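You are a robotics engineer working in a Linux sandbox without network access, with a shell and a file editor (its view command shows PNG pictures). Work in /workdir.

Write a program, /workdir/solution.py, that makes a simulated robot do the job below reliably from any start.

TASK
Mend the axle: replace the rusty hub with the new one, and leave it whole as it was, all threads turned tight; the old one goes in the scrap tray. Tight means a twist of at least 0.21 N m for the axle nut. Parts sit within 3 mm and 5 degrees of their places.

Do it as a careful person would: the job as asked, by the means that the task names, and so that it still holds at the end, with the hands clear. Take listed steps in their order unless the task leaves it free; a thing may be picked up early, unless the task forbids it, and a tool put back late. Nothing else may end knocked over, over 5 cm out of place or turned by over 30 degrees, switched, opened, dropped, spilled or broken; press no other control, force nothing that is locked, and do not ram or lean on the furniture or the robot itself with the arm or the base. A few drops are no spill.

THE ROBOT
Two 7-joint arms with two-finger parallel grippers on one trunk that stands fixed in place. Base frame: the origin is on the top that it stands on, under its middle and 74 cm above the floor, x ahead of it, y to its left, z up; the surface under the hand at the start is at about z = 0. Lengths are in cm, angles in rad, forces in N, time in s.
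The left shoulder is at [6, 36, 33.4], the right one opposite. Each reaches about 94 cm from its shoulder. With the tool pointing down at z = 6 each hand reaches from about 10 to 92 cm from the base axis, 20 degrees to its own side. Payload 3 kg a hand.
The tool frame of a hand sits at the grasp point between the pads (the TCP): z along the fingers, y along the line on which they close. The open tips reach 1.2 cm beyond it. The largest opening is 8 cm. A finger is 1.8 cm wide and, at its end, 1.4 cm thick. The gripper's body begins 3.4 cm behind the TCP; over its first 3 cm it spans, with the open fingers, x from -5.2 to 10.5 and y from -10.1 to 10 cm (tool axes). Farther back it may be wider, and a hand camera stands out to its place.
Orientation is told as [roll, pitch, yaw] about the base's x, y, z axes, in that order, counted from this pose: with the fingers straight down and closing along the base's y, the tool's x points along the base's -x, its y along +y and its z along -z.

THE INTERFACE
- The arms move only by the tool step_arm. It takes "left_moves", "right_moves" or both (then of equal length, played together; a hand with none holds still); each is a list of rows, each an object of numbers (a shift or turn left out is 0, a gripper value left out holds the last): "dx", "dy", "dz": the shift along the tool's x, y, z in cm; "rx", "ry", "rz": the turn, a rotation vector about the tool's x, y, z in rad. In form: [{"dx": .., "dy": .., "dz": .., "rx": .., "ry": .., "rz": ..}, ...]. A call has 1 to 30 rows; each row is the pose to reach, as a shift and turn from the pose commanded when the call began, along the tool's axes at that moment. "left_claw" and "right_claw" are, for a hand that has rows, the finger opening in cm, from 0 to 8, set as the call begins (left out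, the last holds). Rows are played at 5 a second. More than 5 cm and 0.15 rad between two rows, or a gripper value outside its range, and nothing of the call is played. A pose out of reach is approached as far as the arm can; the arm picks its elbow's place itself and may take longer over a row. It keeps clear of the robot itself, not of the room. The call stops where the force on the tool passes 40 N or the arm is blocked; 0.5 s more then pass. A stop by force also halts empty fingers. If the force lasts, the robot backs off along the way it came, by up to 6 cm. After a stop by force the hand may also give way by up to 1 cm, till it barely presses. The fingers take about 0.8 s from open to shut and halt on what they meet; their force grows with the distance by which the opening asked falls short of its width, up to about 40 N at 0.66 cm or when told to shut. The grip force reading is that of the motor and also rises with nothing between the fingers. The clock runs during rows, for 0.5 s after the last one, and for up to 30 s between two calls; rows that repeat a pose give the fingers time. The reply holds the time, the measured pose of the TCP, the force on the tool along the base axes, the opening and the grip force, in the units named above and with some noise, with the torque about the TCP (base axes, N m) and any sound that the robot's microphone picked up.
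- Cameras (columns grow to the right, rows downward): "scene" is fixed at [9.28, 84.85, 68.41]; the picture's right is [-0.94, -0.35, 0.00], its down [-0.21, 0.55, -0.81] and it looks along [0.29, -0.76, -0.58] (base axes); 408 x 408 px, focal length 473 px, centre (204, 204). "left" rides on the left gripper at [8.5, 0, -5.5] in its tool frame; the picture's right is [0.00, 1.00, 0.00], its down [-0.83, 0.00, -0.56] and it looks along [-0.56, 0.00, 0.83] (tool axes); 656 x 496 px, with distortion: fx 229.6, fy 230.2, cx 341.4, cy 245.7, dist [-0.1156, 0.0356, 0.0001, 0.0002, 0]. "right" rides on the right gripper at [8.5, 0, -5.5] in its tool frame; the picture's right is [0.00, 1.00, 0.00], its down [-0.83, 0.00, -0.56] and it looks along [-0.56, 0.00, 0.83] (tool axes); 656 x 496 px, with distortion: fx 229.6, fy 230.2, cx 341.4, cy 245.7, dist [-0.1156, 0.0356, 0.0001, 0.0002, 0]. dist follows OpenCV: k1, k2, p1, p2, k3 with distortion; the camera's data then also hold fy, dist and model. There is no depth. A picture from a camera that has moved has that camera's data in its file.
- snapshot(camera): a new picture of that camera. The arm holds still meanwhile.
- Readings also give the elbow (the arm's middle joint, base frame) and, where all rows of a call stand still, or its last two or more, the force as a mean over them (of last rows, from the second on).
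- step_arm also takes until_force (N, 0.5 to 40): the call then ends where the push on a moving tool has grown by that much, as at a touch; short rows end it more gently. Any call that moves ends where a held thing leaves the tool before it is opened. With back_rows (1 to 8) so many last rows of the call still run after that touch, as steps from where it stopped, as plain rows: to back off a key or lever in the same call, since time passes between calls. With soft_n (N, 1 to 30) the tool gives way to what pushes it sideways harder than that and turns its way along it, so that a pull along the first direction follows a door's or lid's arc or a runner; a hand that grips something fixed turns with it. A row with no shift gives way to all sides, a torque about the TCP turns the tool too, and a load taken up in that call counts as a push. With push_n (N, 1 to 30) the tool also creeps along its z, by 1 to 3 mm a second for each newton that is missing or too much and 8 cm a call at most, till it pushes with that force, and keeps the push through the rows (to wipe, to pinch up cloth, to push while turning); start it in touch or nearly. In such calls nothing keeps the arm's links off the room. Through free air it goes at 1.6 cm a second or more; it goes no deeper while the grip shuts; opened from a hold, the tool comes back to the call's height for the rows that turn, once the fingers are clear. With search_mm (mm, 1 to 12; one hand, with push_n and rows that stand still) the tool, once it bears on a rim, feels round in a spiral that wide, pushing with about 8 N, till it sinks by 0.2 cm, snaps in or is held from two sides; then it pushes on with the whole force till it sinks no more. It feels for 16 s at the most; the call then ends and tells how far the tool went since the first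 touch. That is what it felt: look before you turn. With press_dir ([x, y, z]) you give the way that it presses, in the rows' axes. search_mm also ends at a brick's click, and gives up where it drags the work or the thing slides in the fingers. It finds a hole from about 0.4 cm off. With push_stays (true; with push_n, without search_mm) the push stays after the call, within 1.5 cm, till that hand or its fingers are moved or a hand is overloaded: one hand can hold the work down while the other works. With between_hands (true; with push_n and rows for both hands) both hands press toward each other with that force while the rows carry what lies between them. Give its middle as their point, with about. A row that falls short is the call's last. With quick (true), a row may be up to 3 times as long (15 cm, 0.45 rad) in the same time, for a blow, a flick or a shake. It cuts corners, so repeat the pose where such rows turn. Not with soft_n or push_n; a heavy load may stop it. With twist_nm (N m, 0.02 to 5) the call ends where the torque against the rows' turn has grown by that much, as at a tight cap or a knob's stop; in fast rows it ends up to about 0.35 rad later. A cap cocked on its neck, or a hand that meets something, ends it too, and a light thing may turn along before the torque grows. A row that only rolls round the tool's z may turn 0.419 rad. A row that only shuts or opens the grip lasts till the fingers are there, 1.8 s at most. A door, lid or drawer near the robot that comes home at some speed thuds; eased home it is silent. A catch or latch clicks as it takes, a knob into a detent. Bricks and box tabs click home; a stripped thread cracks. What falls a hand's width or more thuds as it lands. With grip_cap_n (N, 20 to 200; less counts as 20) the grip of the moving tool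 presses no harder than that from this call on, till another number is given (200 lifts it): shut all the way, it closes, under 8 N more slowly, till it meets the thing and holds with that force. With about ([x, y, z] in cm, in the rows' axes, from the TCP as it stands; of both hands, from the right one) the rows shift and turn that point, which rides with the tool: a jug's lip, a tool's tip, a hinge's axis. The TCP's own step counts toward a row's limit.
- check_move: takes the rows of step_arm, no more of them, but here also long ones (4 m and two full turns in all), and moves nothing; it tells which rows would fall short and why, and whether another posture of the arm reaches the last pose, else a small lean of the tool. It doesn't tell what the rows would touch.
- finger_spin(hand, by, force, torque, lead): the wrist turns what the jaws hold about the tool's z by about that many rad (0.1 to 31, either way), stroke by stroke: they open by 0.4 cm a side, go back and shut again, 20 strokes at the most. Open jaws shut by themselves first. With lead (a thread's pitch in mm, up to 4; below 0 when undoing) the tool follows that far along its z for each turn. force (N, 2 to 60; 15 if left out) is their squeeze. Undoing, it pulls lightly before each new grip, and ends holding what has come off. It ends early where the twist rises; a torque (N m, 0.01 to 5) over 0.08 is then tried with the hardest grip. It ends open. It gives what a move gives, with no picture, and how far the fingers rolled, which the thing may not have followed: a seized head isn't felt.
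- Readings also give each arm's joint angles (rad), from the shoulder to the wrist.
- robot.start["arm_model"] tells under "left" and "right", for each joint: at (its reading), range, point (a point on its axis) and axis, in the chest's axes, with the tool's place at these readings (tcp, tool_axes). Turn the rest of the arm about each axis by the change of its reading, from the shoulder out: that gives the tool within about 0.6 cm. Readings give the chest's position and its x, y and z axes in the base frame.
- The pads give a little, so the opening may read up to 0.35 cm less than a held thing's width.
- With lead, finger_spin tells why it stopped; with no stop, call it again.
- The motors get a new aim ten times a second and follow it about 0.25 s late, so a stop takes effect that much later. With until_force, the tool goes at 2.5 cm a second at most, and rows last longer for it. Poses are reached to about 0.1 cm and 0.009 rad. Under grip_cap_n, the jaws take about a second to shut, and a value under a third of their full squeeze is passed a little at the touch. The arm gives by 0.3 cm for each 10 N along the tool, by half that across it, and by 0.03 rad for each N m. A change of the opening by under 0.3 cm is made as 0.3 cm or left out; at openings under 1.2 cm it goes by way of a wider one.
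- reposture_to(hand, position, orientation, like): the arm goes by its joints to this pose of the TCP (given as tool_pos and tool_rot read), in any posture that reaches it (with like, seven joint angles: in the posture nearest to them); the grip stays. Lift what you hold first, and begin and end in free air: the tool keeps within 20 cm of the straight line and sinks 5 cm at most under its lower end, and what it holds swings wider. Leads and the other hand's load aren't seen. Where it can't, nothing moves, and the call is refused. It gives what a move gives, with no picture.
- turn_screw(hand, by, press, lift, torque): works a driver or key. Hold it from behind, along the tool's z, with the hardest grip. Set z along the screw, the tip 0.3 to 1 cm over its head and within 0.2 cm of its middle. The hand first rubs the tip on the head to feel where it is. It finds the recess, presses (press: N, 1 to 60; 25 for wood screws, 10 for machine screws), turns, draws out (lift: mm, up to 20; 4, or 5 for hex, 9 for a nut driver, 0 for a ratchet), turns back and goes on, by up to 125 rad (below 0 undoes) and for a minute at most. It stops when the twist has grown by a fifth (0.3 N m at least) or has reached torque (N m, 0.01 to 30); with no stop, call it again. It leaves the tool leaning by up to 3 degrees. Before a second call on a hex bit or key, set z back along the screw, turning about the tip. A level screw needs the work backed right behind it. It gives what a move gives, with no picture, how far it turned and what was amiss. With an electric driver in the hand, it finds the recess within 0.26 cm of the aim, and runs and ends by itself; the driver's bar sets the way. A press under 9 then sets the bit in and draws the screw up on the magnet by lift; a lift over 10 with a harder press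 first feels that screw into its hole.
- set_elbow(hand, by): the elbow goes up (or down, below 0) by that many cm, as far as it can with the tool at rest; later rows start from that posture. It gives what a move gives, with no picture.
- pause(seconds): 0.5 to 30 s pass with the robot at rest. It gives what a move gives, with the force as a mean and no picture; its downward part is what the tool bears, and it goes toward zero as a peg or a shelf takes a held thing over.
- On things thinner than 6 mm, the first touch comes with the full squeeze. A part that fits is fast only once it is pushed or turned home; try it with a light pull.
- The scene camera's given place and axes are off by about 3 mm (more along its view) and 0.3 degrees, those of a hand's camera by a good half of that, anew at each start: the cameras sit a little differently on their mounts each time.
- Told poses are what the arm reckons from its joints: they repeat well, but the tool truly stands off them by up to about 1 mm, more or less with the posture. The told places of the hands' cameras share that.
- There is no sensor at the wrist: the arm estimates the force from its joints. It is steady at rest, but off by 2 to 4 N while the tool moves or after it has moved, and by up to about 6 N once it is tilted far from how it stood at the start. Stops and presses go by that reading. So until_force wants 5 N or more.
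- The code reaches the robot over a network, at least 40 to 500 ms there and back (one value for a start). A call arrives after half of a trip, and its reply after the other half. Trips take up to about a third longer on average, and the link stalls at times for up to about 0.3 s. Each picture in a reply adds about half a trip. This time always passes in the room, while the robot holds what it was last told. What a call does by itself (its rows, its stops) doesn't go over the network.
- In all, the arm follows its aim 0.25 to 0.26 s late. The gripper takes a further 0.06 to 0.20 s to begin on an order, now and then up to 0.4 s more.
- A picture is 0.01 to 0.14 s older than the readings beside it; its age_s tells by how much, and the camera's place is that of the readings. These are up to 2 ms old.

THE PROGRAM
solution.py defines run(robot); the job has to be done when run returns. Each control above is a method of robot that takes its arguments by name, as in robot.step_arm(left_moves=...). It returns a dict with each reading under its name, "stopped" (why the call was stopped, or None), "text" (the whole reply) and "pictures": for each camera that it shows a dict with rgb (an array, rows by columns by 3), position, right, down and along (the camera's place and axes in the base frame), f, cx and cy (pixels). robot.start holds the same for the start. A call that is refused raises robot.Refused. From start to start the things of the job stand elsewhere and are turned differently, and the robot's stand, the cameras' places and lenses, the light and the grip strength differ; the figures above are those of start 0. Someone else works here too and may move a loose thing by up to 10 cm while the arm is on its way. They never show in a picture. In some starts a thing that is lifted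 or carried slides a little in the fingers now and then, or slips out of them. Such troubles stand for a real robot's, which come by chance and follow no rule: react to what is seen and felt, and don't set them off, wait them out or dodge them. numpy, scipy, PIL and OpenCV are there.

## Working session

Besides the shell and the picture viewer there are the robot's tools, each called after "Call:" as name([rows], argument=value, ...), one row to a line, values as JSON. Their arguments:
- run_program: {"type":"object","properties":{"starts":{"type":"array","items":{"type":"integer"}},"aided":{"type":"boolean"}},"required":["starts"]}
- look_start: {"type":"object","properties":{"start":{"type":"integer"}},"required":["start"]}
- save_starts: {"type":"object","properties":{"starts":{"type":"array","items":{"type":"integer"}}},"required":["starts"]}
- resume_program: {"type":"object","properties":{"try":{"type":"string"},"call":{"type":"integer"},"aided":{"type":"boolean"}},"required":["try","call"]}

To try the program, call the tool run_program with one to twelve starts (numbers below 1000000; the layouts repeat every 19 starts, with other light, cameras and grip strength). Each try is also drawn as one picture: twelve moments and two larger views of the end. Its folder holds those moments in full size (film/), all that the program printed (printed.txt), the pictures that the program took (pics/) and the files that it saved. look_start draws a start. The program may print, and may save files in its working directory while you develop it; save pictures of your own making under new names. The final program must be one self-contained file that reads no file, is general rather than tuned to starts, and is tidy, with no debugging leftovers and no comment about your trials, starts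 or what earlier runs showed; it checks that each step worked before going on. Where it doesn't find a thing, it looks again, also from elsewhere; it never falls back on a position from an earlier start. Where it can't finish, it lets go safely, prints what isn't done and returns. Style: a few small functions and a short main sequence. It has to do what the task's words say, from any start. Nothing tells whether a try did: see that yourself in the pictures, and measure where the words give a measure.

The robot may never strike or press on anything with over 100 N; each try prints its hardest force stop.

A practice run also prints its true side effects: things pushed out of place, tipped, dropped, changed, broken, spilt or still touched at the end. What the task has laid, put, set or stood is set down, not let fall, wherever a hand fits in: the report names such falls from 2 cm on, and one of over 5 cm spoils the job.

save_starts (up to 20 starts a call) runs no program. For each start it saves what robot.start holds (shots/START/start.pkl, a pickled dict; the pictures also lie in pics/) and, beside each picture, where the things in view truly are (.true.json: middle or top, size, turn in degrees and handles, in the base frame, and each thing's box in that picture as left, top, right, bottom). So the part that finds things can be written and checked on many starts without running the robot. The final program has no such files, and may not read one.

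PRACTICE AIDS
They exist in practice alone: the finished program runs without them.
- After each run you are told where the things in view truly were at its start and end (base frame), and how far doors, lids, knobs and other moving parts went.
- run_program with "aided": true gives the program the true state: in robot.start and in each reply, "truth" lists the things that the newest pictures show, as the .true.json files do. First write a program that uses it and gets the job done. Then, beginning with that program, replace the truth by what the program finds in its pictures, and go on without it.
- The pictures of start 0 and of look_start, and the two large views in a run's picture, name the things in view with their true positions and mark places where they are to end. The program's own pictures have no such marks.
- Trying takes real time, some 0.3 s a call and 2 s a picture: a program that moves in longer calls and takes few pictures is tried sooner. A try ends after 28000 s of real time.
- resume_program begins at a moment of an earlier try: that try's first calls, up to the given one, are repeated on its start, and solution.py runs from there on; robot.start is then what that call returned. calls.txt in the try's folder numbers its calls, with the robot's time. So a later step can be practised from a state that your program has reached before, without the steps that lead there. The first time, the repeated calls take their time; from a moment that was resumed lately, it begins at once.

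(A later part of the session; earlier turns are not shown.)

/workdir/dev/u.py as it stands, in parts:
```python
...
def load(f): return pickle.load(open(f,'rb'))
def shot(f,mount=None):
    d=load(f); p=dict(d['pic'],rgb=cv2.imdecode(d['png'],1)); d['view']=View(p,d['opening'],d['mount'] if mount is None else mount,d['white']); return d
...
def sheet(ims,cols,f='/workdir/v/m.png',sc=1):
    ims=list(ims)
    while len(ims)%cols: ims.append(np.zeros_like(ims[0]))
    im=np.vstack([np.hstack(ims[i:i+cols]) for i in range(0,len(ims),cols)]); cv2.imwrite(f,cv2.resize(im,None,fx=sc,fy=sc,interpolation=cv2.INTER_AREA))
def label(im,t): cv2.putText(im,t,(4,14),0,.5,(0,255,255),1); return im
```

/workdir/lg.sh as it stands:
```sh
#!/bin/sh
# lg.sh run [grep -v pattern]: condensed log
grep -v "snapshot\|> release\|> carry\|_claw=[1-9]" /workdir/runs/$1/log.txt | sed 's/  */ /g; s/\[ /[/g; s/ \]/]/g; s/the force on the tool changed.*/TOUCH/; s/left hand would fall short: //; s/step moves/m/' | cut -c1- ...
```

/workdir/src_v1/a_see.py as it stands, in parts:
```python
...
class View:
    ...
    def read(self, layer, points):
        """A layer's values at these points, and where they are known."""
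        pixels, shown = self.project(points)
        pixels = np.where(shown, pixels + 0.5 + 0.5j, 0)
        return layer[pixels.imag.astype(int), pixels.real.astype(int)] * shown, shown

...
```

```bash
cd /workdir; ./lg.sh 021_start9 190 | sed -n '22,200p'
```

```text
 26 46.0 m=3 [30.01 19.09 19.] [0. 0. -0.78] F [-0. 1. 0.] op 7.49 
 27 46.0 axle [30.03 19.08 -0.02] [0.01 -0.02 0.] 
 27 46.0 measure cap True m=0.68 at [30.05 19.06 13.58] yaw 0 tilt 1 ERR [0.05 0.06 -0.12] true tilt 0 yaw -90.0
 28 47.4 m=2 [30.14 19.06 18.89] [-0. -0. -0.78] F [0. 0. -0.] op 7.49 
 29 50.3 m=12 force=8 [30.06 19.04 14.04] [-0. -0. -0.78] F [-1. 0. -1.] op 7.49 
 30 50.3 axle [30.05 19.09 0.01] [0.01 0.01 0.03] 
 30 50.3 measure cap True m=0.72 at [30.05 19.08 13.64] yaw 0 tilt 1 ERR [0.05 0.08 -0.06] true tilt 0 yaw -90.0
 31 52.4 m=1 _claw=0 [30.02 18.99 14.04] [-0. 0. -0.78] F [-3. -3. -0.] op 4.51 
 32 54.5 m=8 [30.04 19.06 15.08] [-0. -0. -0.78] F [-0. -1. -2.] op 4.51 heard: pop
 33 55.9 m=4 [30.04 19.08 19.12] [-0. 0. -0.78] F [-1. -1. -2.] op 4.54 
 33 55.9 > set_down cap 
 34 55.9 PRACTICE DROP cap at [34.93 6.57 7.86]
 35 61.6 m=18 [35.75 4.54 5.95] [0. -0.01 -0.61] F [0. 0. 0.] op 0.0 q [0.1 0.4 0.6 2.6 -0.7 0.3 0.7] practice: it left the tool
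 35 61.6 SETBACK it slipped out of the fingers
 35 61.6 SETBACK it slipped out of the fingers
 35 61.6 SETBACK it slipped out of the fingers
 35 61.6 SETBACK it slipped out of the fingers
 35 61.6 > let_go cap 
 37 63.9 m=4 [35.73 4.53 10.93] [0. -0.01 -0.61] F [-0. -0. -1.] op 1.61 
 37 63.9 > check cap 
 38 63.9 measure cap False m=0.11 at [35.77 4.63 5.55] yaw 10 tilt 0 ERR [0.97 0.33 3.35] true tilt 0 yaw -79.0
 38 63.9 > find cap 
 40 66.2 m=7 [37.49 2.81 26.02] [0. 0.6 -0.81] F [2. -0. -0.] op 1.61 
 41 66.2 > look_closely cap 
 43 71.3 m=6 [36.7 2.61 12.62] [-0.01 0.6 -0.83] F [0. -1. -0.] op 1.61 
 44 73.1 set_ by=20 [36.7 2.6 12.59] [-0. 0.6 -0.83] F [1. -0. -1.] op 1.61 q [0.8 0.4 0. 2.1 -0. 1.3 0.] left hand out of reach, approached as far as the arm can: ro
 45 73.1 refine 0.89 [34.85 4.42 -0.11] tilt 0->0
 45 73.1 refine 0.80 [35.23 4.97 0.18] tilt 14->9
 45 73.1 refine 0.80 [35.61 4.64 0.27] tilt 14->11
 45 73.1 refine 0.87 [34.65 4.4 0.01] tilt 14->3
 45 73.1 refine 0.88 [34.67 4.32 -0.01] tilt 14->3
 45 73.1 < look_closely cap True at [34.85 4.42 2.09] yaw 0 tilt 0 ERR [0.05 0.12 -0.11] true tilt 0 yaw -79.0 cpu 14
 45 73.1 < find cap None at [34.85 4.42 2.09] yaw 0 tilt 0 ERR [0.05 0.12 -0.11] true tilt 0 yaw -79.0 cpu 14
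 45 73.1 > take_off cap 
 45 73.1 < take_off cap True at [34.85 4.42 2.09] yaw 0 tilt 0 ERR [0.05 0.12 -0.11] true tilt 0 yaw -79.0 cpu 14
 45 73.1 > take_off nut 
 45 73.1 > take nut at [30.05 19.09 13.01] yaw 0 tilt 0 ERR [0.05 0.09 0.01] true tilt 0 yaw -90.0
 48 78.4 m=8 [30.01 19.12 18.44] [0. 0. -0.52] F [-1. -1. -1.] op 5.86 
 49 78.4 axle [30.01 19.1 -0.] [-0.03 0.02 -0.01] 
 49 78.4 measure nut True m=0.83 at [29.98 19.11 13.01] yaw -30 tilt 0 ERR [-0.02 0.11 0.01] true tilt 0 yaw -90.0
 50 80.5 m=6 [29.96 19.1 18.41] [0. 0. -1.04] F [-1. -0. -0.] op 5.86 
 51 83.5 m=12 force=8 [29.98 19.11 13.69] [0. 0. -1.04] F [-1. 0. 0.] op 5.86 
 52 83.5 axle [30.02 19.07 0.01] [0. -0.04 0.01] 
 52 83.5 measure nut True m=0.76 at [29.98 19.13 13.06] yaw -30 tilt 0 ERR [-0.02 0.13 0.06] true tilt 0 yaw -90.0
 52 83.5 > unscrew 
 54 129.5 fing by=-25.1 [29.98 18.91 13.69] [-0. 0. 1.17] F [-1. -1. 0.] op 3.38 q [1. -0.4 -0.6 3. -0.5 0.5 2.1] the arm has no room for the strokes fingers rolled: -1.798
 55 152.4 fing by=-25.1 [29.98 18.91 13.67] [-0. 0. 1.17] F [-1. -1. 0.] op 3.41 q [1. -0.4 -0.6 3. -0.5 0.5 2.1] the arm has no room for the strokes fingers rolled: -0.052
 56 175.9 fing by=-25.1 [29.98 18.9 13.64] [-0. 0. 1.17] F [-1. -1. -0.] op 3.38 q [1. -0.4 -0.6 3. -0.5 0.5 2.1] the arm has no room for the strokes fingers rolled: -0.052
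 57 200.2 fing by=-25.1 [29.96 18.94 13.6] [-0. 0. 1.17] F [-1. -1. -0.] op 3.41 q [1. -0.4 -0.6 3. -0.5 0.5 2.1] the arm has no room for the strokes fingers rolled: -0.052
 58 223.9 fing by=-25.1 [29.97 18.94 13.57] [0. 0. 1.17] F [-1. -1. -0.] op 3.41 q [1. -0.4 -0.6 3. -0.5 0.5 2.1] the arm has no room for the strokes fingers rolled: -0.052
 59 247.4 fing by=-25.1 [29.97 18.92 13.55] [0. 0. 1.17] F [-1. -1. -0.] op 3.41 q [1. -0.4 -0.6 3. -0.5 0.5 2.1] the arm has no room for the strokes fingers rolled: -0.052
 59 247.4 SETBACK it does not come off
 59 247.4 SETBACK it does not come off
 59 247.4 SETBACK it does not come off
 59 247.4 > let_go 
 61 249.7 m=4 [29.95 18.93 18.57] [0. 0. 1.17] F [0. -0. -0.] op 4.99 
 61 249.7 > check nut 
 62 249.7 measure nut True m=0.78 at [30.02 19.06 13.11] yaw -48 tilt 0 ERR [0.02 0.06 0.11] true tilt 0 yaw 12.0
 62 249.7 > take_off nut 
 62 249.7 > take nut at [30.02 19.06 13.11] yaw -48 tilt 0 ERR [0.02 0.06 0.11] true tilt 0 yaw 12.0
 65 254.3 m=14 [30.03 19.05 18.39] [0. 0. -0.31] F [0. -2. -1.] op 5.81 q [1.2 -0.6 -0.7 3. -0.6 0.8 0.7] 
 66 255.5 set_ by=20 [30.04 19.06 18.39] [0. 0. -0.31] F [-1. -1. 0.] op 5.81 q [1. -0.6 -0.5 3. -0.4 0.7 0.6] left hand out of reach, approached as far as the arm can: ro
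 67 255.5 axle [30.02 19.08 -0.] [0.01 0.01 -0.01] 
 67 255.5 measure nut True m=0.72 at [29.98 19.09 13.09] yaw -48 tilt 0 ERR [-0.02 0.09 0.09] true tilt 0 yaw 12.0
 68 258.7 m=12 force=8 [29.99 19.04 13.78] [0. 0. -0.31] F [-0. -1. -0.] op 5.81 
 69 258.7 axle [30.03 19.09 -0.01] [0.01 0.01 -0.01] 
 69 258.7 measure nut True m=0.66 at [29.99 19.1 13.07] yaw -48 tilt 0 ERR [-0.01 0.1 0.07] true tilt 0 yaw 12.0
 69 258.7 > unscrew 
 71 298.1 fing by=-25.1 [30.01 18.96 13.79] [0.02 -0. 1.24] F [-1. 4. -1.] op 2.95 q [1. -0.4 -0.5 3. -0.3 0.5 2.1] the arm has no room for the strokes fingers rolled: -1.396
 72 361.6 fing by=-25.1 [30.08 18.92 13.92] [0.01 -0.01 1.22] F [1. -1. 0.] op 4.58 q [1. -0.4 -0.5 3. -0.4 0.5 2.1] fingers rolled: -4.904
 73 428.7 fing by=-25.1 [29.98 19. 13.99] [0.01 -0.01 0.81] F [-0. -1. -1.] op 5.16 q [1. -0.4 -0.5 3. -0.4 0.5 1.7] fingers rolled: -5.533
 74 497.1 fing by=-25.1 [30. 19.02 14.04] [0.02 -0. 1.17] F [0. -1. -0.] op 4.58 q [0.9 -0.4 -0.3 3. -0.3 0.5 2.] fingers rolled: -4.555
 75 562.0 fing by=-25.1 [29.99 19.06 14.21] [0.02 -0.01 2.22] F [0. -1. -0.] op 4.66 q [-0.4 -0.9 1.3 2.9 1.2 1. 2.] fingers rolled: -6.266
 76 624.8 fing by=-25.1 [30.04 18.98 14.46] [0.02 -0. 1.88] F [-0. -2. -1.] op 4.56 q [-0.2 -0.6 1. 3. 0.9 0.7 1.9] fingers rolled: -12.217
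 76 624.8 SETBACK it does not come off
 76 624.8 SETBACK it does not come off
 76 624.8 SETBACK it does not come off
 76 624.8 > let_go 
 78 627.1 m=3 [29.99 18.96 18.51] [0.02 -0. 1.88] F [-0. -0. -0.] op 6.17 
 78 627.1 > check nut 
 79 627.1 measure nut True m=0.90 at [30.03 19.1 13.87] yaw -42 tilt 0 ERR [0.03 0.1 -0.03] true tilt 0 yaw -162.0
 79 627.1 > take_off nut 
 79 627.1 > take nut at [30.03 19.1 13.87] yaw -42 tilt 0 ERR [0.03 0.1 -0.03] true tilt 0 yaw -162.0
 82 633.0 m=19 [30.04 19.12 18.35] [0. 0. -0.21] F [-0. -2. 0.] op 5.76 q [0.1 -0.6 0.6 3. 0.5 0.7 0.] 
 83 634.3 set_ by=20 [30.06 19.11 18.4] [0. 0. -0.21] F [0. -1. -0.] op 5.76 q [0.4 -0.6 0.3 3. 0.2 0.7 0.3] left hand out of reach, approached as far as the arm can: ro
 84 634.3 axle [30. 19.09 -0.] [-0.03 0. 0.01] 
 84 634.3 measure nut True m=0.89 at [29.98 19.1 13.89] yaw -42 tilt 0 ERR [-0.02 0.1 -0.01] true tilt 0 yaw -162.0
 85 635.5 m=2 [29.98 19.08 18.42] [0. 0. -0.22] F [-0. -1. -1.] op 5.76 
 86 638.1 m=10 force=8 [29.95 19.05 14.61] [0. 0. -0.22] F [-0. -1. -0.] op 5.76 
 87 638.1 axle [30.02 19.08 0.] [0.01 -0.01 0.01] 
 87 638.1 measure nut True m=0.84 at [30. 19.08 13.9] yaw -43 tilt 0 ERR [-0. 0.08 0.] true tilt 0 yaw -162.0
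 88 639.7 m=1 _claw=0 [29.95 19.04 14.61] [0. 0. -0.22] F [-1. -1. 0.] op 2.93 
 89 641.9 m=8 [29.95 19.04 14.62] [0. 0. -0.22] F [11. -7. -32.] op 2.93 
 90 642.8 m=3 [29.9 19.05 14.81] [0. 0.01 -0.22] F [0. -1. -0.] op 2.93 the force on the tool passed its limit at 62 N (the readings
 90 642.8 SETBACK the arm was stopped (stopped in row 2 (left hand): the force on the tool passed its limit at 62 N (the readings are from after the stop); the commanded pose is now the meas
 90 642.8 SETBACK the arm was stopped (stopped in row 2 (left hand): the force on the tool passed its limit at 62 N (the readings are from after the stop); the commanded pose is now the meas
 90 642.8 SETBACK the arm was stopped (stopped in row 2 (left hand): the force on the tool passed its limit at 62 N (the readings are from after the stop); the commanded pose is now the meas
 90 642.8 > let_go nut 
 91 643.7 m=3 [29.81 19.06 17.93] [0. 0.01 -0.22] F [0. -1. -1.] op 0.0 the held thing left the tool; the commanded pose is now the 
 91 643.7 SETBACK it slipped out of the fingers
 91 643.7 SETBACK it slipped out of the fingers
 91 643.7 > let_go nut 
 93 645.8 m=3 [29.78 19.09 21.41] [0. 0.01 -0.22] F [0. -1. -0.] op 1.61 
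 93 645.8 > check nut 
 94 645.8 measure nut False m=0.04 at [29.86 19.1 17.22] yaw -43 tilt 1 ERR [-0.14 0.1 3.32] true tilt 0 yaw -162.0
 94 645.8 > find nut 
 96 648.1 m=7 [31.96 17.66 26.] [0. 0.6 -0.61] F [-1. -0. 0.] op 1.61 
 97 648.1 > look_closely nut 
 99 651.7 m=3 [31.96 17.61 22.58] [0. 0.6 -0.61] F [0. -1. -0.] op 1.61 
100 651.7 refine 0.94 [29.95 19.1 13.53] tilt 0->1
100 651.7 refine 0.94 [29.95 19.1 13.56] tilt 0->1
100 651.7 refine 0.95 [29.88 19. 13.66] tilt 14->7
100 651.7 refine 0.94 [30.12 19.18 13.6] tilt 14->8
100 651.7 refine 0.93 [30.2 18.91 13.47] tilt 29->13
100 651.7 < look_closely nut True at [29.93 19.07 14.36] yaw 18 tilt 7 ERR [-0.07 0.07 0.46] true tilt 0 yaw -162.0 cpu 22
100 651.7 < find nut None at [29.93 19.07 14.36] yaw 18 tilt 7 ERR [-0.07 0.07 0.46] true tilt 0 yaw -162.0 cpu 22
100 651.7 > take_off nut 
100 651.7 > take nut at [29.93 19.07 14.36] yaw 18 tilt 7 ERR [-0.07 0.07 0.46] true tilt 0 yaw -162.0
103 659.8 m=14 [30. 19.14 18.39] [-0. 0.12 0.84] F [-0. -0. 1.] op 5.81 q [-0. -0.6 0.7 3. 0.7 0.8 0.9] 
104 661.0 set_ by=20 [30.01 19.14 18.39] [-0. 0.12 0.84] F [1. -0. -1.] op 5.81 q [0.2 -0.6 0.5 3. 0.5 0.8 1.] left hand out of reach, approached as far as the arm can: ro
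105 661.0 axle [30.02 19.09 0.01] [0.01 0.02 0.] 
105 661.0 measure nut True m=0.92 at [29.94 18.98 14.08] yaw 18 tilt 1 ERR [-0.06 -0.02 0.18] true tilt 0 yaw -162.0
106 662.4 m=3 [29.93 19. 18.09] [0. -0. 0.84] F [-0. 0. -1.] op 5.81 
107 664.8 m=9 force=8 [29.98 19. 14.8] [0. -0. 0.84] F [0. -1. 0.] op 5.81 
108 664.8 axle [30.03 19.11 0.01] [0. 0.02 -0.] 
108 664.8 measure nut True m=0.89 at [29.94 19.01 13.98] yaw 18 tilt 1 ERR [-0.06 0.01 0.08] true tilt 0 yaw -162.0
109 666.2 m=1 _claw=0 [29.98 19. 14.81] [0. -0. 0.84] F [0. -1. 0.] op 2.93 
110 668.4 m=8 [29.98 19. 14.82] [0. -0. 0.84] F [12. -8. -31.] op 2.93 
111 669.1 m=3 [29.95 18.96 15.34] [0. -0. 0.84] F [1. -2. 2.] op 2.9 the force on the tool passed its limit at 65 N (the readings
111 669.1 SETBACK the arm was stopped (stopped in row 2 (left hand): the force on the tool passed its limit at 65 N (the readings are from after the stop); the commanded pose is now the meas
111 669.1 SETBACK the arm was stopped (stopped in row 2 (left hand): the force on the tool passed its limit at 65 N (the readings are from after the stop); the commanded pose is now the meas
111 669.1 SETBACK the arm was stopped (stopped in row 2 (left hand): the force on the tool passed its limit at 65 N (the readings are from after the stop); the commanded pose is now the meas
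111 669.1 > let_go nut 
112 670.1 m=3 [29.91 18.97 17.58] [0. -0. 0.84] F [-0. -1. -1.] op 0.0 the held thing left the tool; the commanded pose is now the 
112 670.1 SETBACK it slipped out of the fingers
112 670.1 SETBACK it slipped out of the fingers
112 670.1 > let_go nut 
114 672.3 m=3 [29.91 19. 20.57] [0. -0. 0.84] F [-1. -1. -0.] op 1.61 
114 672.3 > check nut 
115 672.3 measure nut False m=0.05 at [29.87 18.98 16.75] yaw 18 tilt 1 ERR [-0.13 -0.02 2.85] true tilt 0 yaw -162.0
115 672.3 > find nut 
117 676.1 m=15 [31.89 17.49 26.01] [0. 0.6 -0.62] F [0. 0. -1.] op 1.61 q [0.3 -0.2 0.3 2.5 0. 1.5 -0.] 
118 676.1 > look_closely nut 
120 679.7 m=3 [32.04 17.72 22.63] [0. 0.6 -0.61] F [0. -1. -0.] op 1.61 
121 679.7 refine 0.94 [29.98 19.1 13.63] tilt 0->1
121 679.7 refine 0.94 [29.98 19.1 13.63] tilt 0->1
121 679.7 refine 0.94 [29.9 19. 13.72] tilt 14->7
121 679.7 refine 0.94 [30.14 19.18 13.7] tilt 14->7
121 679.7 refine 0.94 [30.23 18.92 13.56] tilt 29->13
121 679.7 < look_closely nut True at [29.99 19.11 14.33] yaw 18 tilt 1 ERR [-0.01 0.11 0.43] true tilt 0 yaw -162.0 cpu 28
121 679.7 < find nut None at [29.99 19.11 14.33] yaw 18 tilt 1 ERR [-0.01 0.11 0.43] true tilt 0 yaw -162.0 cpu 28
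121 679.7 > take_off nut 
121 679.7 > take nut at [29.99 19.11 14.33] yaw 18 tilt 1 ERR [-0.01 0.11 0.43] true tilt 0 yaw -162.0
124 687.1 m=8 [30.02 19.12 18.41] [0. 0. -0.2] F [-0. -1. -0.] op 5.81 
125 687.1 axle [30.02 19.09 0.01] [-0.01 -0.02 0.01] 
125 687.1 measure nut True m=0.87 at [29.96 19.1 13.95] yaw 18 tilt 1 ERR [-0.04 0.1 0.05] true tilt 0 yaw -162.0
126 688.3 m=2 [30. 19.03 18.] [0. 0. -0.2] F [-1. -2. 0.] op 5.81 
127 690.7 m=9 force=8 [30. 19.06 14.64] [0. 0. -0.21] F [-0. 0. 0.] op 5.81 
128 690.7 axle [30.07 19.08 0.01] [0.05 -0.02 -0.] 
128 690.7 measure nut True m=0.64 at [30.02 19.08 13.94] yaw 18 tilt 0 ERR [0.02 0.08 0.04] true tilt 0 yaw -162.0
129 692.1 m=1 _claw=0 [29.99 19.02 14.65] [0. 0. -0.21] F [-0. -3. 1.] op 2.93 
130 694.3 m=8 [29.99 19.02 14.66] [0. 0. -0.21] F [11. -7. -31.] op 2.93 
131 695.1 m=3 [29.83 19.06 15.03] [0. 0.01 -0.21] F [-2. -0. 2.] op 2.93 the force on the tool passed its limit at 60 N (the readings
131 695.1 SETBACK the arm was stopped (stopped in row 2 (left hand): the force on the tool passed its limit at 60 N (the readings are from after the stop); the commanded pose is now the meas
131 695.1 SETBACK the arm was stopped (stopped in row 2 (left hand): the force on the tool passed its limit at 60 N (the readings are from after the stop); the commanded pose is now the meas
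131 695.1 SETBACK the arm was stopped (stopped in row 2 (left hand): the force on the tool passed its limit at 60 N (the readings are from after the stop); the commanded pose is now the meas
131 695.1 > let_go nut 
132 696.1 m=3 [29.84 19.07 17.94] [0. 0.01 -0.21] F [-0. -1. -0.] op 0.0 the held thing left the tool; the commanded pose is now the 
132 696.1 SETBACK it slipped out of the fingers
132 696.1 SETBACK it slipped out of the fingers
132 696.1 END cpu 28.905410236
```

```bash
cd /workdir && for s in 0 3 15; do echo "== $s"; ./lg.sh 021_start$s 170 | sed -n '/PRACTICE/,$p' | head -64; done
```

```text
== 0
 33 67.6 PRACTICE DROP cap at [38.48 9.04 16.44]
 34 73.3 m=20 [39.91 7.15 14.29] [0. -0. -0.86] F [-2. 2. 2.] op 0.0 q [0.2 0.1 0.5 2.6 -0.1 0.5 -0.1] practice: it left the tool
 34 73.3 SETBACK it slipped out of the fingers
 34 73.3 SETBACK it slipped out of the fingers
 34 73.3 SETBACK it slipped out of the fingers
 34 73.3 SETBACK it slipped out of the fingers
 34 73.3 > let_go cap 
 36 76.5 m=4 [39.86 7.19 19.3] [0. -0. -0.86] F [-0. 2. -1.] op 1.6 
 36 76.5 > check cap 
 37 76.5 measure cap False m=0.00 at [39.93 7.15 13.86] yaw -4 tilt 0 ERR [-18.87 58.25 11.46] true tilt 90 yaw -92.0
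 37 76.5 > find cap 
 39 80.0 m=7 [41.91 5.58 26.04] [0. 0.61 -0.7] F [-0. -0. -1.] op 1.6 
 40 80.0 > look_closely cap 
 42 88.5 m=16 [34.46 18.5 13.39] [0. 0.61 0.98] F [-0. -0. 2.] op 1.6 q [0.1 -0.1 0.3 2.8 0.9 0.8 0.6] 
 43 88.5 refine 0.32 [34.93 14.45 10.7] tilt 180->178
 43 88.5 refine 0.28 [35.9 16.75 8.79] tilt 46->46
 43 88.5 refine 0.33 [34.62 15.09 7.42] tilt 29->24
 43 88.5 refine 0.41 [35.54 15.65 7.8] tilt 29->27
 43 88.5 refine 0.40 [35.37 13.29 7.63] tilt 14->18
 43 88.5 < look_closely cap False at [39.93 7.15 13.86] yaw -4 tilt 0 ERR [-18.87 58.25 11.46] true tilt 90 yaw -92.0 cpu 15
 43 88.5 > look_closely cap 
 45 100.4 m=24 [59.6 53.11 13.78] [0. 0.6 1.08] F [0. -0. 0.] op 1.6 q [-0.4 0.6 -0.1 1.7 0.4 1.3 0.5] 
 46 101.5 m=1 [59.57 53.1 13.74] [0.01 0.6 1.08] F [0. -0. 1.] op 1.6 
 47 101.5 refine 0.24 [57.89 50.95 2.1] tilt 90->88
 47 101.5 refine 0.20 [58.66 50.43 2.17] tilt 90->87
 47 101.5 refine 0.19 [58.5 50.29 2.25] tilt 90->91
 47 101.5 refine 0.14 [59.16 52.57 1.97] tilt 46->47
 47 101.5 refine 0.19 [59. 52.12 2.] tilt 90->89
 47 101.5 < look_closely cap False at [39.93 7.15 13.86] yaw -4 tilt 0 ERR [-18.87 58.25 11.46] true tilt 90 yaw -92.0 cpu 19
 47 101.5 > look_closely cap 
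 49 111.3 m=19 [40.06 42.94 13.16] [-0. 0.6 0.58] F [-0. 0. 1.] op 1.6 q [-0.3 0.1 -0. 2.5 0.2 1.1 0.2] 
 50 111.3 refine 0.26 [38.41 43.48 2.07] tilt 90->81
 50 111.3 refine 0.22 [38.12 43.7 2.16] tilt 90->86
 50 111.3 refine 0.12 [39.86 43.62 2.25] tilt 90->89
 50 111.3 refine 0.24 [38.5 39.05 2.21] tilt 90->92
 50 111.3 refine 0.22 [36.58 43.18 2.02] tilt 90->80
 50 111.3 < look_closely cap False at [39.93 7.15 13.86] yaw -4 tilt 0 ERR [-18.87 58.25 11.46] true tilt 90 yaw -92.0 cpu 23
 51 116.5 m=11 [48.01 44.96 36.01] [-0. 0.6 0.2] F [-0. -1. -1.] op 1.6 
 53 120.1 m=10 [49.97 19.89 36.02] [0. 0.6 -0.3] F [0. 2. -1.] op 1.6 
 55 124.0 m=12 [44.96 -12.04 35.99] [0. 0.6 -0.8] F [0. 2. 0.] op 1.6 
 57 127.8 m=10 [25.99 5.03 35.97] [0. 0.6 -1.] F [1. -2. -1.] op 1.6 
 59 131.4 m=10 [30.06 30. 36.06] [0. 0.61 -0.2] F [-0. -1. 1.] op 1.6 
 60 131.4 > look_closely cap 
 62 152.1 m=24 [54.2 14.6 28.6] [-0. 0.6 -2.78] F [1. 2. 1.] op 1.6 q [0.3 -0.1 0.2 2.4 -0.9 0.6 -1.6] 
 63 152.1 refine 0.57 [56.53 17.06 0.45] tilt 14->15
 63 152.1 refine 0.54 [57.07 15.71 4.36] tilt 180->171
 63 152.1 refine 0.53 [56.78 11.7 1.08] tilt 29->25
 63 152.1 refine 0.49 [57.52 11.78 1.15] tilt 29->25
 63 152.1 refine 0.54 [56.58 16.03 1.28] tilt 29->32
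 63 152.1 < look_closely cap True at [56.66 16.5 2.58] yaw -67 tilt 15 ERR [-2.14 67.6 0.18] true tilt 90 yaw -92.0 cpu 39
 63 152.1 < find cap None at [56.66 16.5 2.58] yaw -67 tilt 15 ERR [-2.14 67.6 0.18] true tilt 90 yaw -92.0 cpu 39
 63 152.1 > take_off cap 
 63 152.1 > take cap at [56.66 16.5 2.58] yaw -67 tilt 15 ERR [-2.14 67.6 0.18] true tilt 90 yaw -92.0
 63 152.1 SETBACK the hand cannot get at it
 63 152.1 SETBACK the hand cannot get at it
 63 152.1 > let_go 
 65 156.6 m=2 [54.17 14.6 29.12] [-0. 0.6 -2.79] F [0. 2. -0.] op 3.19 
 65 156.6 > check cap 
 66 156.6 measure cap True m=0.54 at [56.62 15.73 2.32] yaw -68 tilt 14 ERR [-2.18 66.83 -0.08] true tilt 90 yaw -92.0
 66 156.6 > take_off cap 
 66 156.6 > take cap at [56.62 15.73 2.32] yaw -68 tilt 14 ERR [-2.18 66.83 -0.08] true tilt 90 yaw -92.0
 66 156.6 SETBACK the hand cannot get at it
 66 156.6 SETBACK the hand cannot get at it
 66 156.6 > let_go 
== 3
 32 55.6 PRACTICE DROP cap at [28.05 4.8 18.01]
 33 60.0 m=18 [27.1 2.66 15.05] [0. -0. -1.01] F [-0. 0. 0.] op 0.0 q [0.6 -0.1 0.4 2.7 0.1 0.5 -0.1] practice: it left the tool
 33 60.0 SETBACK it slipped out of the fingers
 33 60.0 SETBACK it slipped out of the fingers
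 33 60.0 SETBACK it slipped out of the fingers
 33 60.0 SETBACK it slipped out of the fingers
 33 60.0 > let_go cap 
 35 62.4 m=4 [27.15 2.67 20.13] [0. -0. -1.01] F [0. 0. 1.] op 1.59 
 35 62.4 > check cap 
 36 62.4 measure cap False m=0.00 at [27.14 2.67 14.56] yaw -13 tilt 0 ERR [10.04 21.87 12.16] true tilt 90 yaw -13.0
 36 62.4 > find cap 
 38 64.9 m=7 [28.56 0.62 26.05] [0. 0.6 -1.] F [-1. 1. -1.] op 1.59 
 39 64.9 > look_closely cap 
 41 71.8 m=14 [33.58 12.63 13.3] [0. 0.61 0.43] F [-1. 0. 0.] op 1.59 q [0.3 0. 0.2 2.6 0.6 1. 0.5] 
 42 71.8 refine 0.66 [30. 9.15 7.28] tilt 0->0
 42 71.8 refine 0.41 [30.25 10.41 7.71] tilt 29->26
 42 71.8 refine 0.59 [29.97 9.17 11.58] tilt 180->176
 42 71.8 refine 0.37 [31.11 10.06 7.5] tilt 29->30
 42 71.8 refine 0.27 [32.74 9.82 8.11] tilt 46->45
 42 71.8 < look_closely cap True at [29.98 9.13 9.48] yaw -0 tilt 0 ERR [12.88 28.33 7.08] true tilt 90 yaw -13.0 cpu 15
 42 71.8 < find cap None at [29.98 9.13 9.48] yaw -0 tilt 0 ERR [12.88 28.33 7.08] true tilt 90 yaw -13.0 cpu 15
 42 71.8 > take_off cap 
 42 71.8 > take cap at [29.98 9.13 9.48] yaw -0 tilt 0 ERR [12.88 28.33 7.08] true tilt 90 yaw -13.0
 45 78.6 m=13 [29.94 9.15 18.46] [-0. -0. -0.78] F [0. 0. -1.] op 7.48 q [0.6 -0.3 0.3 2.8 0.2 0.6 -0.1] 
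 46 78.6 axle [29.98 9.11 -0.04] [-0.01 0.01 0.01] 
 46 78.6 measure cap True m=0.53 at [29.93 9.18 9.5] yaw -1 tilt 1 ERR [12.83 28.38 7.1] true tilt 90 yaw -13.0
 47 83.0 m=20 force=8 [29.98 9.15 12.03] [0. -0. -0.78] F [1. 1. 0.] op 7.48 q [0.5 -0.1 0.3 2.9 0.1 0.4 0.] TOUCH
 47 83.0 SETBACK the fingers met something
 47 83.0 SETBACK the fingers met something
 47 83.0 > let_go 
 49 85.6 m=5 [30. 9.15 18.58] [0. -0. -0.78] F [0. 0. -0.] op 7.99 
 49 85.6 > check cap 
 50 85.6 measure cap True m=0.54 at [29.92 9.18 9.49] yaw -1 tilt 1 ERR [12.82 28.38 7.09] true tilt 90 yaw -13.0
 50 85.6 > take_off cap 
 50 85.6 > take cap at [29.92 9.18 9.49] yaw -1 tilt 1 ERR [12.82 28.38 7.09] true tilt 90 yaw -13.0
 53 88.1 m=2 [29.89 9.19 18.37] [0. 0. -0.8] F [1. 0. -0.] op 7.48 
 54 88.1 axle [29.98 9.1 -0.03] [-0. -0. 0.01] 
 54 88.1 measure cap False m=0.36 at [29.92 9.18 9.49] yaw -1 tilt 1 ERR [12.82 28.38 7.09] true tilt 90 yaw -13.0
 54 88.1 SETBACK it is no longer there
 54 88.1 SETBACK it is no longer there
 54 88.1 > let_go 
 56 90.5 m=2 [29.91 9.18 18.89] [0. -0. -0.8] F [1. 1. 0.] op 7.99 
 56 90.5 > check cap 
 57 90.5 measure cap False m=0.37 at [29.92 9.18 9.49] yaw -1 tilt 1 ERR [12.82 28.38 7.09] true tilt 90 yaw -13.0
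 57 90.5 > find cap 
 59 92.9 m=7 [31.69 7.33 26.02] [0. 0.61 -0.84] F [-2. 0. -1.] op 7.99 
 60 92.9 > look_closely cap 
 62 97.6 m=3 [32.06 6.8 20.93] [-0. 0.6 -0.84] F [-1. 0. -2.] op 7.99 
 63 97.6 refine 0.39 [29.74 8.99 10.53] tilt 180->180
 63 97.6 refine 0.00 [29.83 9.11 6.22] tilt 0->0
 63 97.6 refine 0.51 [29.27 7.49 7.26] tilt 29->30
 63 97.6 refine 0.32 [31.07 10.35 7.28] tilt 29->33
 63 97.6 refine 0.50 [29.3 9.56 6.74] tilt 14->18
 63 97.6 < look_closely cap True at [29.55 8.55 9.17] yaw 75 tilt 30 ERR [12.45 27.75 6.77] true tilt 90 yaw -13.0 cpu 21
 63 97.6 < find cap None at [29.55 8.55 9.17] yaw 75 tilt 30 ERR [12.45 27.75 6.77] true tilt 90 yaw -13.0 cpu 21
 63 97.6 > take_off cap 
 63 97.6 > take cap at [29.55 8.55 9.17] yaw 75 tilt 30 ERR [12.45 27.75 6.77] true tilt 90 yaw -13.0
 66 105.0 m=13 [29.64 8.75 18.42] [0. -0.4 -1.83] F [1. 2. 1.] op 7.48 q [1. -0.3 -0.2 2.9 0.7 0.4 -1.6] 
 67 105.0 axle [29.96 9.07 -0.03] [-0.02 -0.03 0.] 
 67 105.0 measure cap False m=0.18 at [29.54 8.51 9.17] yaw 76 tilt 30 ERR [12.44 27.71 6.77] true tilt 90 yaw -13.0
 67 105.0 SETBACK it is no longer there
 67 105.0 SETBACK it is no longer there
 67 105.0 > let_go 
 69 107.4 m=2 [29.64 8.73 18.89] [0. -0.4 -1.83] F [1. 1. 0.] op 7.99 
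== 15
 32 69.9 PRACTICE DROP cap at [32.73 3.63 20.15]
 33 75.8 m=17 [30.58 3.29 18.22] [-0. -0. -1.15] F [1. 1. -0.] op 0.0 q [0.6 -0.2 0.4 2.7 0.1 0.6 -0.3] practice: it left the tool
 33 75.8 SETBACK it slipped out of the fingers
 33 75.8 SETBACK it slipped out of the fingers
 33 75.8 SETBACK it slipped out of the fingers
 33 75.8 SETBACK it slipped out of the fingers
 33 75.8 > let_go cap 
 35 79.3 m=4 [30.52 3.33 23.22] [-0. -0. -1.15] F [-0. 1. -2.] op 1.59 
 35 79.3 > check cap 
 36 79.3 measure cap False m=0.00 at [30.51 3.26 17.7] yaw -21 tilt 0 ERR [5.41 -3.34 15.3] true tilt 90 yaw -88.0
 36 79.3 > find cap 
 38 83.1 m=7 [32.05 1.27 25.97] [0.01 0.6 -0.93] F [-1. 2. 1.] op 1.59 
 39 83.1 > look_closely cap 
 41 90.3 m=8 [38.38 1.33 13.28] [0. 0.6 -1.2] F [-1. 0. 0.] op 1.59 
 42 90.3 refine 0.43 [34.89 3.6 12.37] tilt 180->176
 42 90.3 refine 0.71 [34.83 3.89 7.34] tilt 0->1
 42 90.3 refine 0.45 [36.26 2.45 7.85] tilt 29->30
 42 90.3 refine 0.43 [33.92 2.83 7.18] tilt 29->29
 42 90.3 refine 0.59 [35.75 4.33 7.36] tilt 14->15
 42 90.3 < look_closely cap True at [34.86 3.92 9.54] yaw -0 tilt 1 ERR [9.76 -2.68 7.14] true tilt 90 yaw -88.0 cpu 16
 42 90.3 < find cap None at [34.86 3.92 9.54] yaw -0 tilt 1 ERR [9.76 -2.68 7.14] true tilt 90 yaw -88.0 cpu 16
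 42 90.3 > take_off cap 
 42 90.3 > take cap at [34.86 3.92 9.54] yaw -0 tilt 1 ERR [9.76 -2.68 7.14] true tilt 90 yaw -88.0
 45 98.8 m=8 [34.88 3.95 18.44] [-0. -0. -0.79] F [1. 0. -1.] op 7.44 
 46 98.8 axle [34.96 3.99 -0.05] [-0.03 0.02 0.01] 
 46 98.8 measure cap True m=0.59 at [34.86 4.03 9.48] yaw -0 tilt 1 ERR [9.76 -2.57 7.08] true tilt 90 yaw -88.0
 47 101.1 m=2 [34.9 3.95 18.3] [-0. 0. -0.79] F [1. 1. 0.] op 7.44 
 48 105.4 m=20 force=8 [34.86 4.06 12.] [0. 0. -0.79] F [0. 0. 1.] op 7.44 q [0.5 0.1 0.3 2.6 -0.1 0.4 0.1] TOUCH
 48 105.4 SETBACK the fingers met something
 48 105.4 SETBACK the fingers met something
 48 105.4 > let_go 
 50 108.9 m=5 [34.86 4. 18.54] [-0. 0. -0.79] F [0. 0. -1.] op 8.01 
 50 108.9 > check cap 
 51 108.9 measure cap False m=0.36 at [34.86 4.03 9.48] yaw -0 tilt 1 ERR [9.76 -2.57 7.08] true tilt 90 yaw -88.0
 51 108.9 > find cap 
 53 112.7 m=7 [36.53 2.16 26.] [-0. 0.6 -0.84] F [-0. -1. 0.] op 8.01 
 54 112.7 > look_closely cap 
 56 121.5 m=17 [46.36 8.57 21.96] [-0.01 0.6 -2.55] F [0. 0. 0.] op 8.01 q [0.4 -0. 0.3 2.5 -0.9 0.8 -1.1] 
 57 121.5 refine 0.46 [47.43 8.48 0.99] tilt 29->29
 57 121.5 refine 0.43 [47.04 7.18 1.73] tilt 46->43
 57 121.5 refine 0.49 [48.08 8.33 1.03] tilt 29->32
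 57 121.5 refine 0.46 [48.68 13.02 1.16] tilt 46->48
 57 121.5 refine 0.44 [48.32 7.38 1.43] tilt 46->49
 57 121.5 < look_closely cap True at [47.79 9.46 2.9] yaw 105 tilt 32 ERR [22.69 2.86 0.5] true tilt 90 yaw -88.0 cpu 21
 57 121.5 < find cap None at [47.79 9.46 2.9] yaw 105 tilt 32 ERR [22.69 2.86 0.5] true tilt 90 yaw -88.0 cpu 21
 57 121.5 > take_off cap 
 57 121.5 > take cap at [47.79 9.46 2.9] yaw 105 tilt 32 ERR [22.69 2.86 0.5] true tilt 90 yaw -88.0
 57 121.5 SETBACK the hand cannot get at it
 57 121.5 SETBACK the hand cannot get at it
 57 121.5 > let_go 
 59 126.2 m=2 [46.38 8.56 22.49] [-0.01 0.6 -2.55] F [1. -0. -1.] op 8.01 
 59 126.2 > check cap 
 60 126.2 measure cap True m=0.48 at [48. 8.5 3.08] yaw 105 tilt 31 ERR [22.9 1.9 0.68] true tilt 90 yaw -88.0
 60 126.2 > take_off cap 
 60 126.2 > take cap at [48. 8.5 3.08] yaw 105 tilt 31 ERR [22.9 1.9 0.68] true tilt 90 yaw -88.0
 60 126.2 SETBACK the hand cannot get at it
 60 126.2 SETBACK the hand cannot get at it
 60 126.2 > let_go 
 62 129.6 m=2 [46.37 8.59 23.] [-0.01 0.6 -2.55] F [1. 0. -2.] op 8.01 
 62 129.6 > check cap 
 63 129.6 measure cap True m=0.47 at [48.29 7.64 3.01] yaw 105 tilt 31 ERR [23.19 1.04 0.61] true tilt 90 yaw -88.0
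 63 129.6 > take_off cap 
 63 129.6 > take cap at [48.29 7.64 3.01] yaw 105 tilt 31 ERR [23.19 1.04 0.61] true tilt 90 yaw -88.0
 63 129.6 SETBACK the hand cannot get at it
```

```bash
cd /workdir && python3 - <<'E'
import json,glob,numpy as np
for s in range(19):
    T={}
    for f in glob.glob(f'shots/{s}/pics/*.true.json'):
        d=json.load(open(f)); d=d if isinstance(d,list) else d.get('things',d)
        for t in d: T[t['name']]=np.array((t.get('centre') or t.get('middle') or t.get('top'))[:2])
    o=f'{s:2d}'
    for n in ('dust cap','new hub','scrap tray','wheel hub leaflet'):
        if n in T: o+=f"  {n[-4:]} {T[n]} L{np.hypot(*(T[n]-[6,36])):.1f} R{np.hypot(*(T[n]-[6,-36])):.0f}"
    print(o)
E
cat > dev/t5.py <<'E'
exec(open('/workdir/dev/u.py').read())
ims=[]
for run,n in (('021_start0',40),('021_start0',56),('021_start3',39),('021_start15',39)):
    f=f'/workdir/runs/{run}/v{n:03d}.pkl'; d=shot(f); ims.append(label(np.ascontiguousarray(d['view'].picture['rgb'][...,::-1]),f'{run} {n}'))
sheet(ims,2)
E
ls runs/021_start0 | tr '\n' ' '; python3 dev/t5.py
```

```text
 0   cap [35. 14.] L36.4 R58   hub [38.3 37.5] L32.3 R80  tray [ 26.4 -10. ] L50.3 R33  flet [62.7 27. ] L57.4 R85
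 1   cap [30.  9.] L36.1 R51   hub [26.6 41.8] L21.4 R80  flet [52.1 39.7] L46.2 R89
 2   cap [35.  9.] L39.6 R54   hub [39.6 33. ] L33.7 R77  tray [ 42.3 -19.9] L66.7 R40  flet [62.2 38.3] L56.2 R93
 3   cap [30.  9.] L36.1 R51   hub [24.3 32.6] L18.6 R71  tray [ 41.4 -12.5] L60.0 R42  flet [52.3 32.8] L46.4 R83
 4   cap [35.  4.] L43.2 R49   hub [38.5 22.7] L35.1 R67  flet [59.4 27.6] L54.1 R83
 5   cap [27.6  6.4] L36.6 R48   hub [44.6 18.3] L42.5 R67  tray [ 24.2 -17.2] L56.2 R26  flet [63.6  4.7] L65.6 R71
 6   cap [30.  9.] L36.1 R51   hub [35.5 29.2] L30.3 R72  tray [ 25.2 -15.8] L55.2 R28  flet [57.4 33.7] L51.5 R87
 7   cap [30.  9.] L36.1 R51   hub [29.5 34.3] L23.6 R74  tray [ 35.9 -15.4] L59.5 R36  flet [55.4 32.7] L49.5 R85
 8   cap [35. 14.] L36.4 R58   hub [17.5 20.6] L19.2 R58  flet [61.5 40.9] L55.7 R95
 9   cap [30. 19.] L29.4 R60   hub [33.5 40.9] L27.9 R82  tray [ 19.9 -10.1] L48.1 R29  flet [56.3 30.8] L50.6 R84
10   cap [35.  4.] L43.2 R49   hub [15.7 11.3] L26.5 R48  tray [ 27.1 -25.7] L65.2 R23  flet [53.1 39.7] L47.2 R89
11   cap [35. 14.] L36.4 R58   hub [32.  32.1] L26.3 R73  flet [58.5 48.4] L53.9 R99
12   cap [35. 14.] L36.4 R58   hub [38.2 48.4] L34.5 R90  tray [22.5 -9.5] L48.4 R31  flet [60.  42.1] L54.3 R95
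13   cap [35.  9.] L39.6 R54   hub [28.2 31.8] L22.6 R71  tray [ 23.8 -14.3] L53.4 R28  flet [56.  25.6] L51.1 R79
14   cap [35.  9.] L39.6 R54   hub [38.1 27.4] L33.2 R71  flet [57.  28.6] L51.5 R82
15   cap [35.  4.] L43.2 R49   hub [29.9 24.9] L26.4 R65  tray [ 41.9 -22.8] L68.9 R38  flet [54.7 22.3] L50.6 R76
16   cap [35.  9.] L39.6 R54   hub [34.7 38.3] L28.8 R80  tray [ 40.1 -18.9] L64.6 R38  flet [60.8 41.8] L55.1 R95
17   cap [35.  4.] L43.2 R49   hub [25.5 31.3] L20.1 R70  tray [ 48.2 -14.6] L65.9 R47  flet [59.6 24. ] L54.9 R80
18   cap [30.  4.] L40.0 R47   hub [11.1 19. ] L17.7 R55  tray [ 38.4 -17.6] L62.6 R37  flet [52.6 18.4] L49.8 R72
calls.txt film film.png log.txt pics printed.txt solution.py v003.pkl v005.pkl v007.pkl v009.pkl v011.pkl v013.pkl v015.pkl v018.pkl v020.pkl v022.pkl v026.pkl v029.pkl v037.pkl v040.pkl v043.pkl v047.pkl v050.pkl v052.pkl v054.pkl v056.pkl v058.pkl v060.pkl v063.pkl v066.pkl v069.pkl v072.pkl v075.pkl v078.pkl v081.pkl 
```

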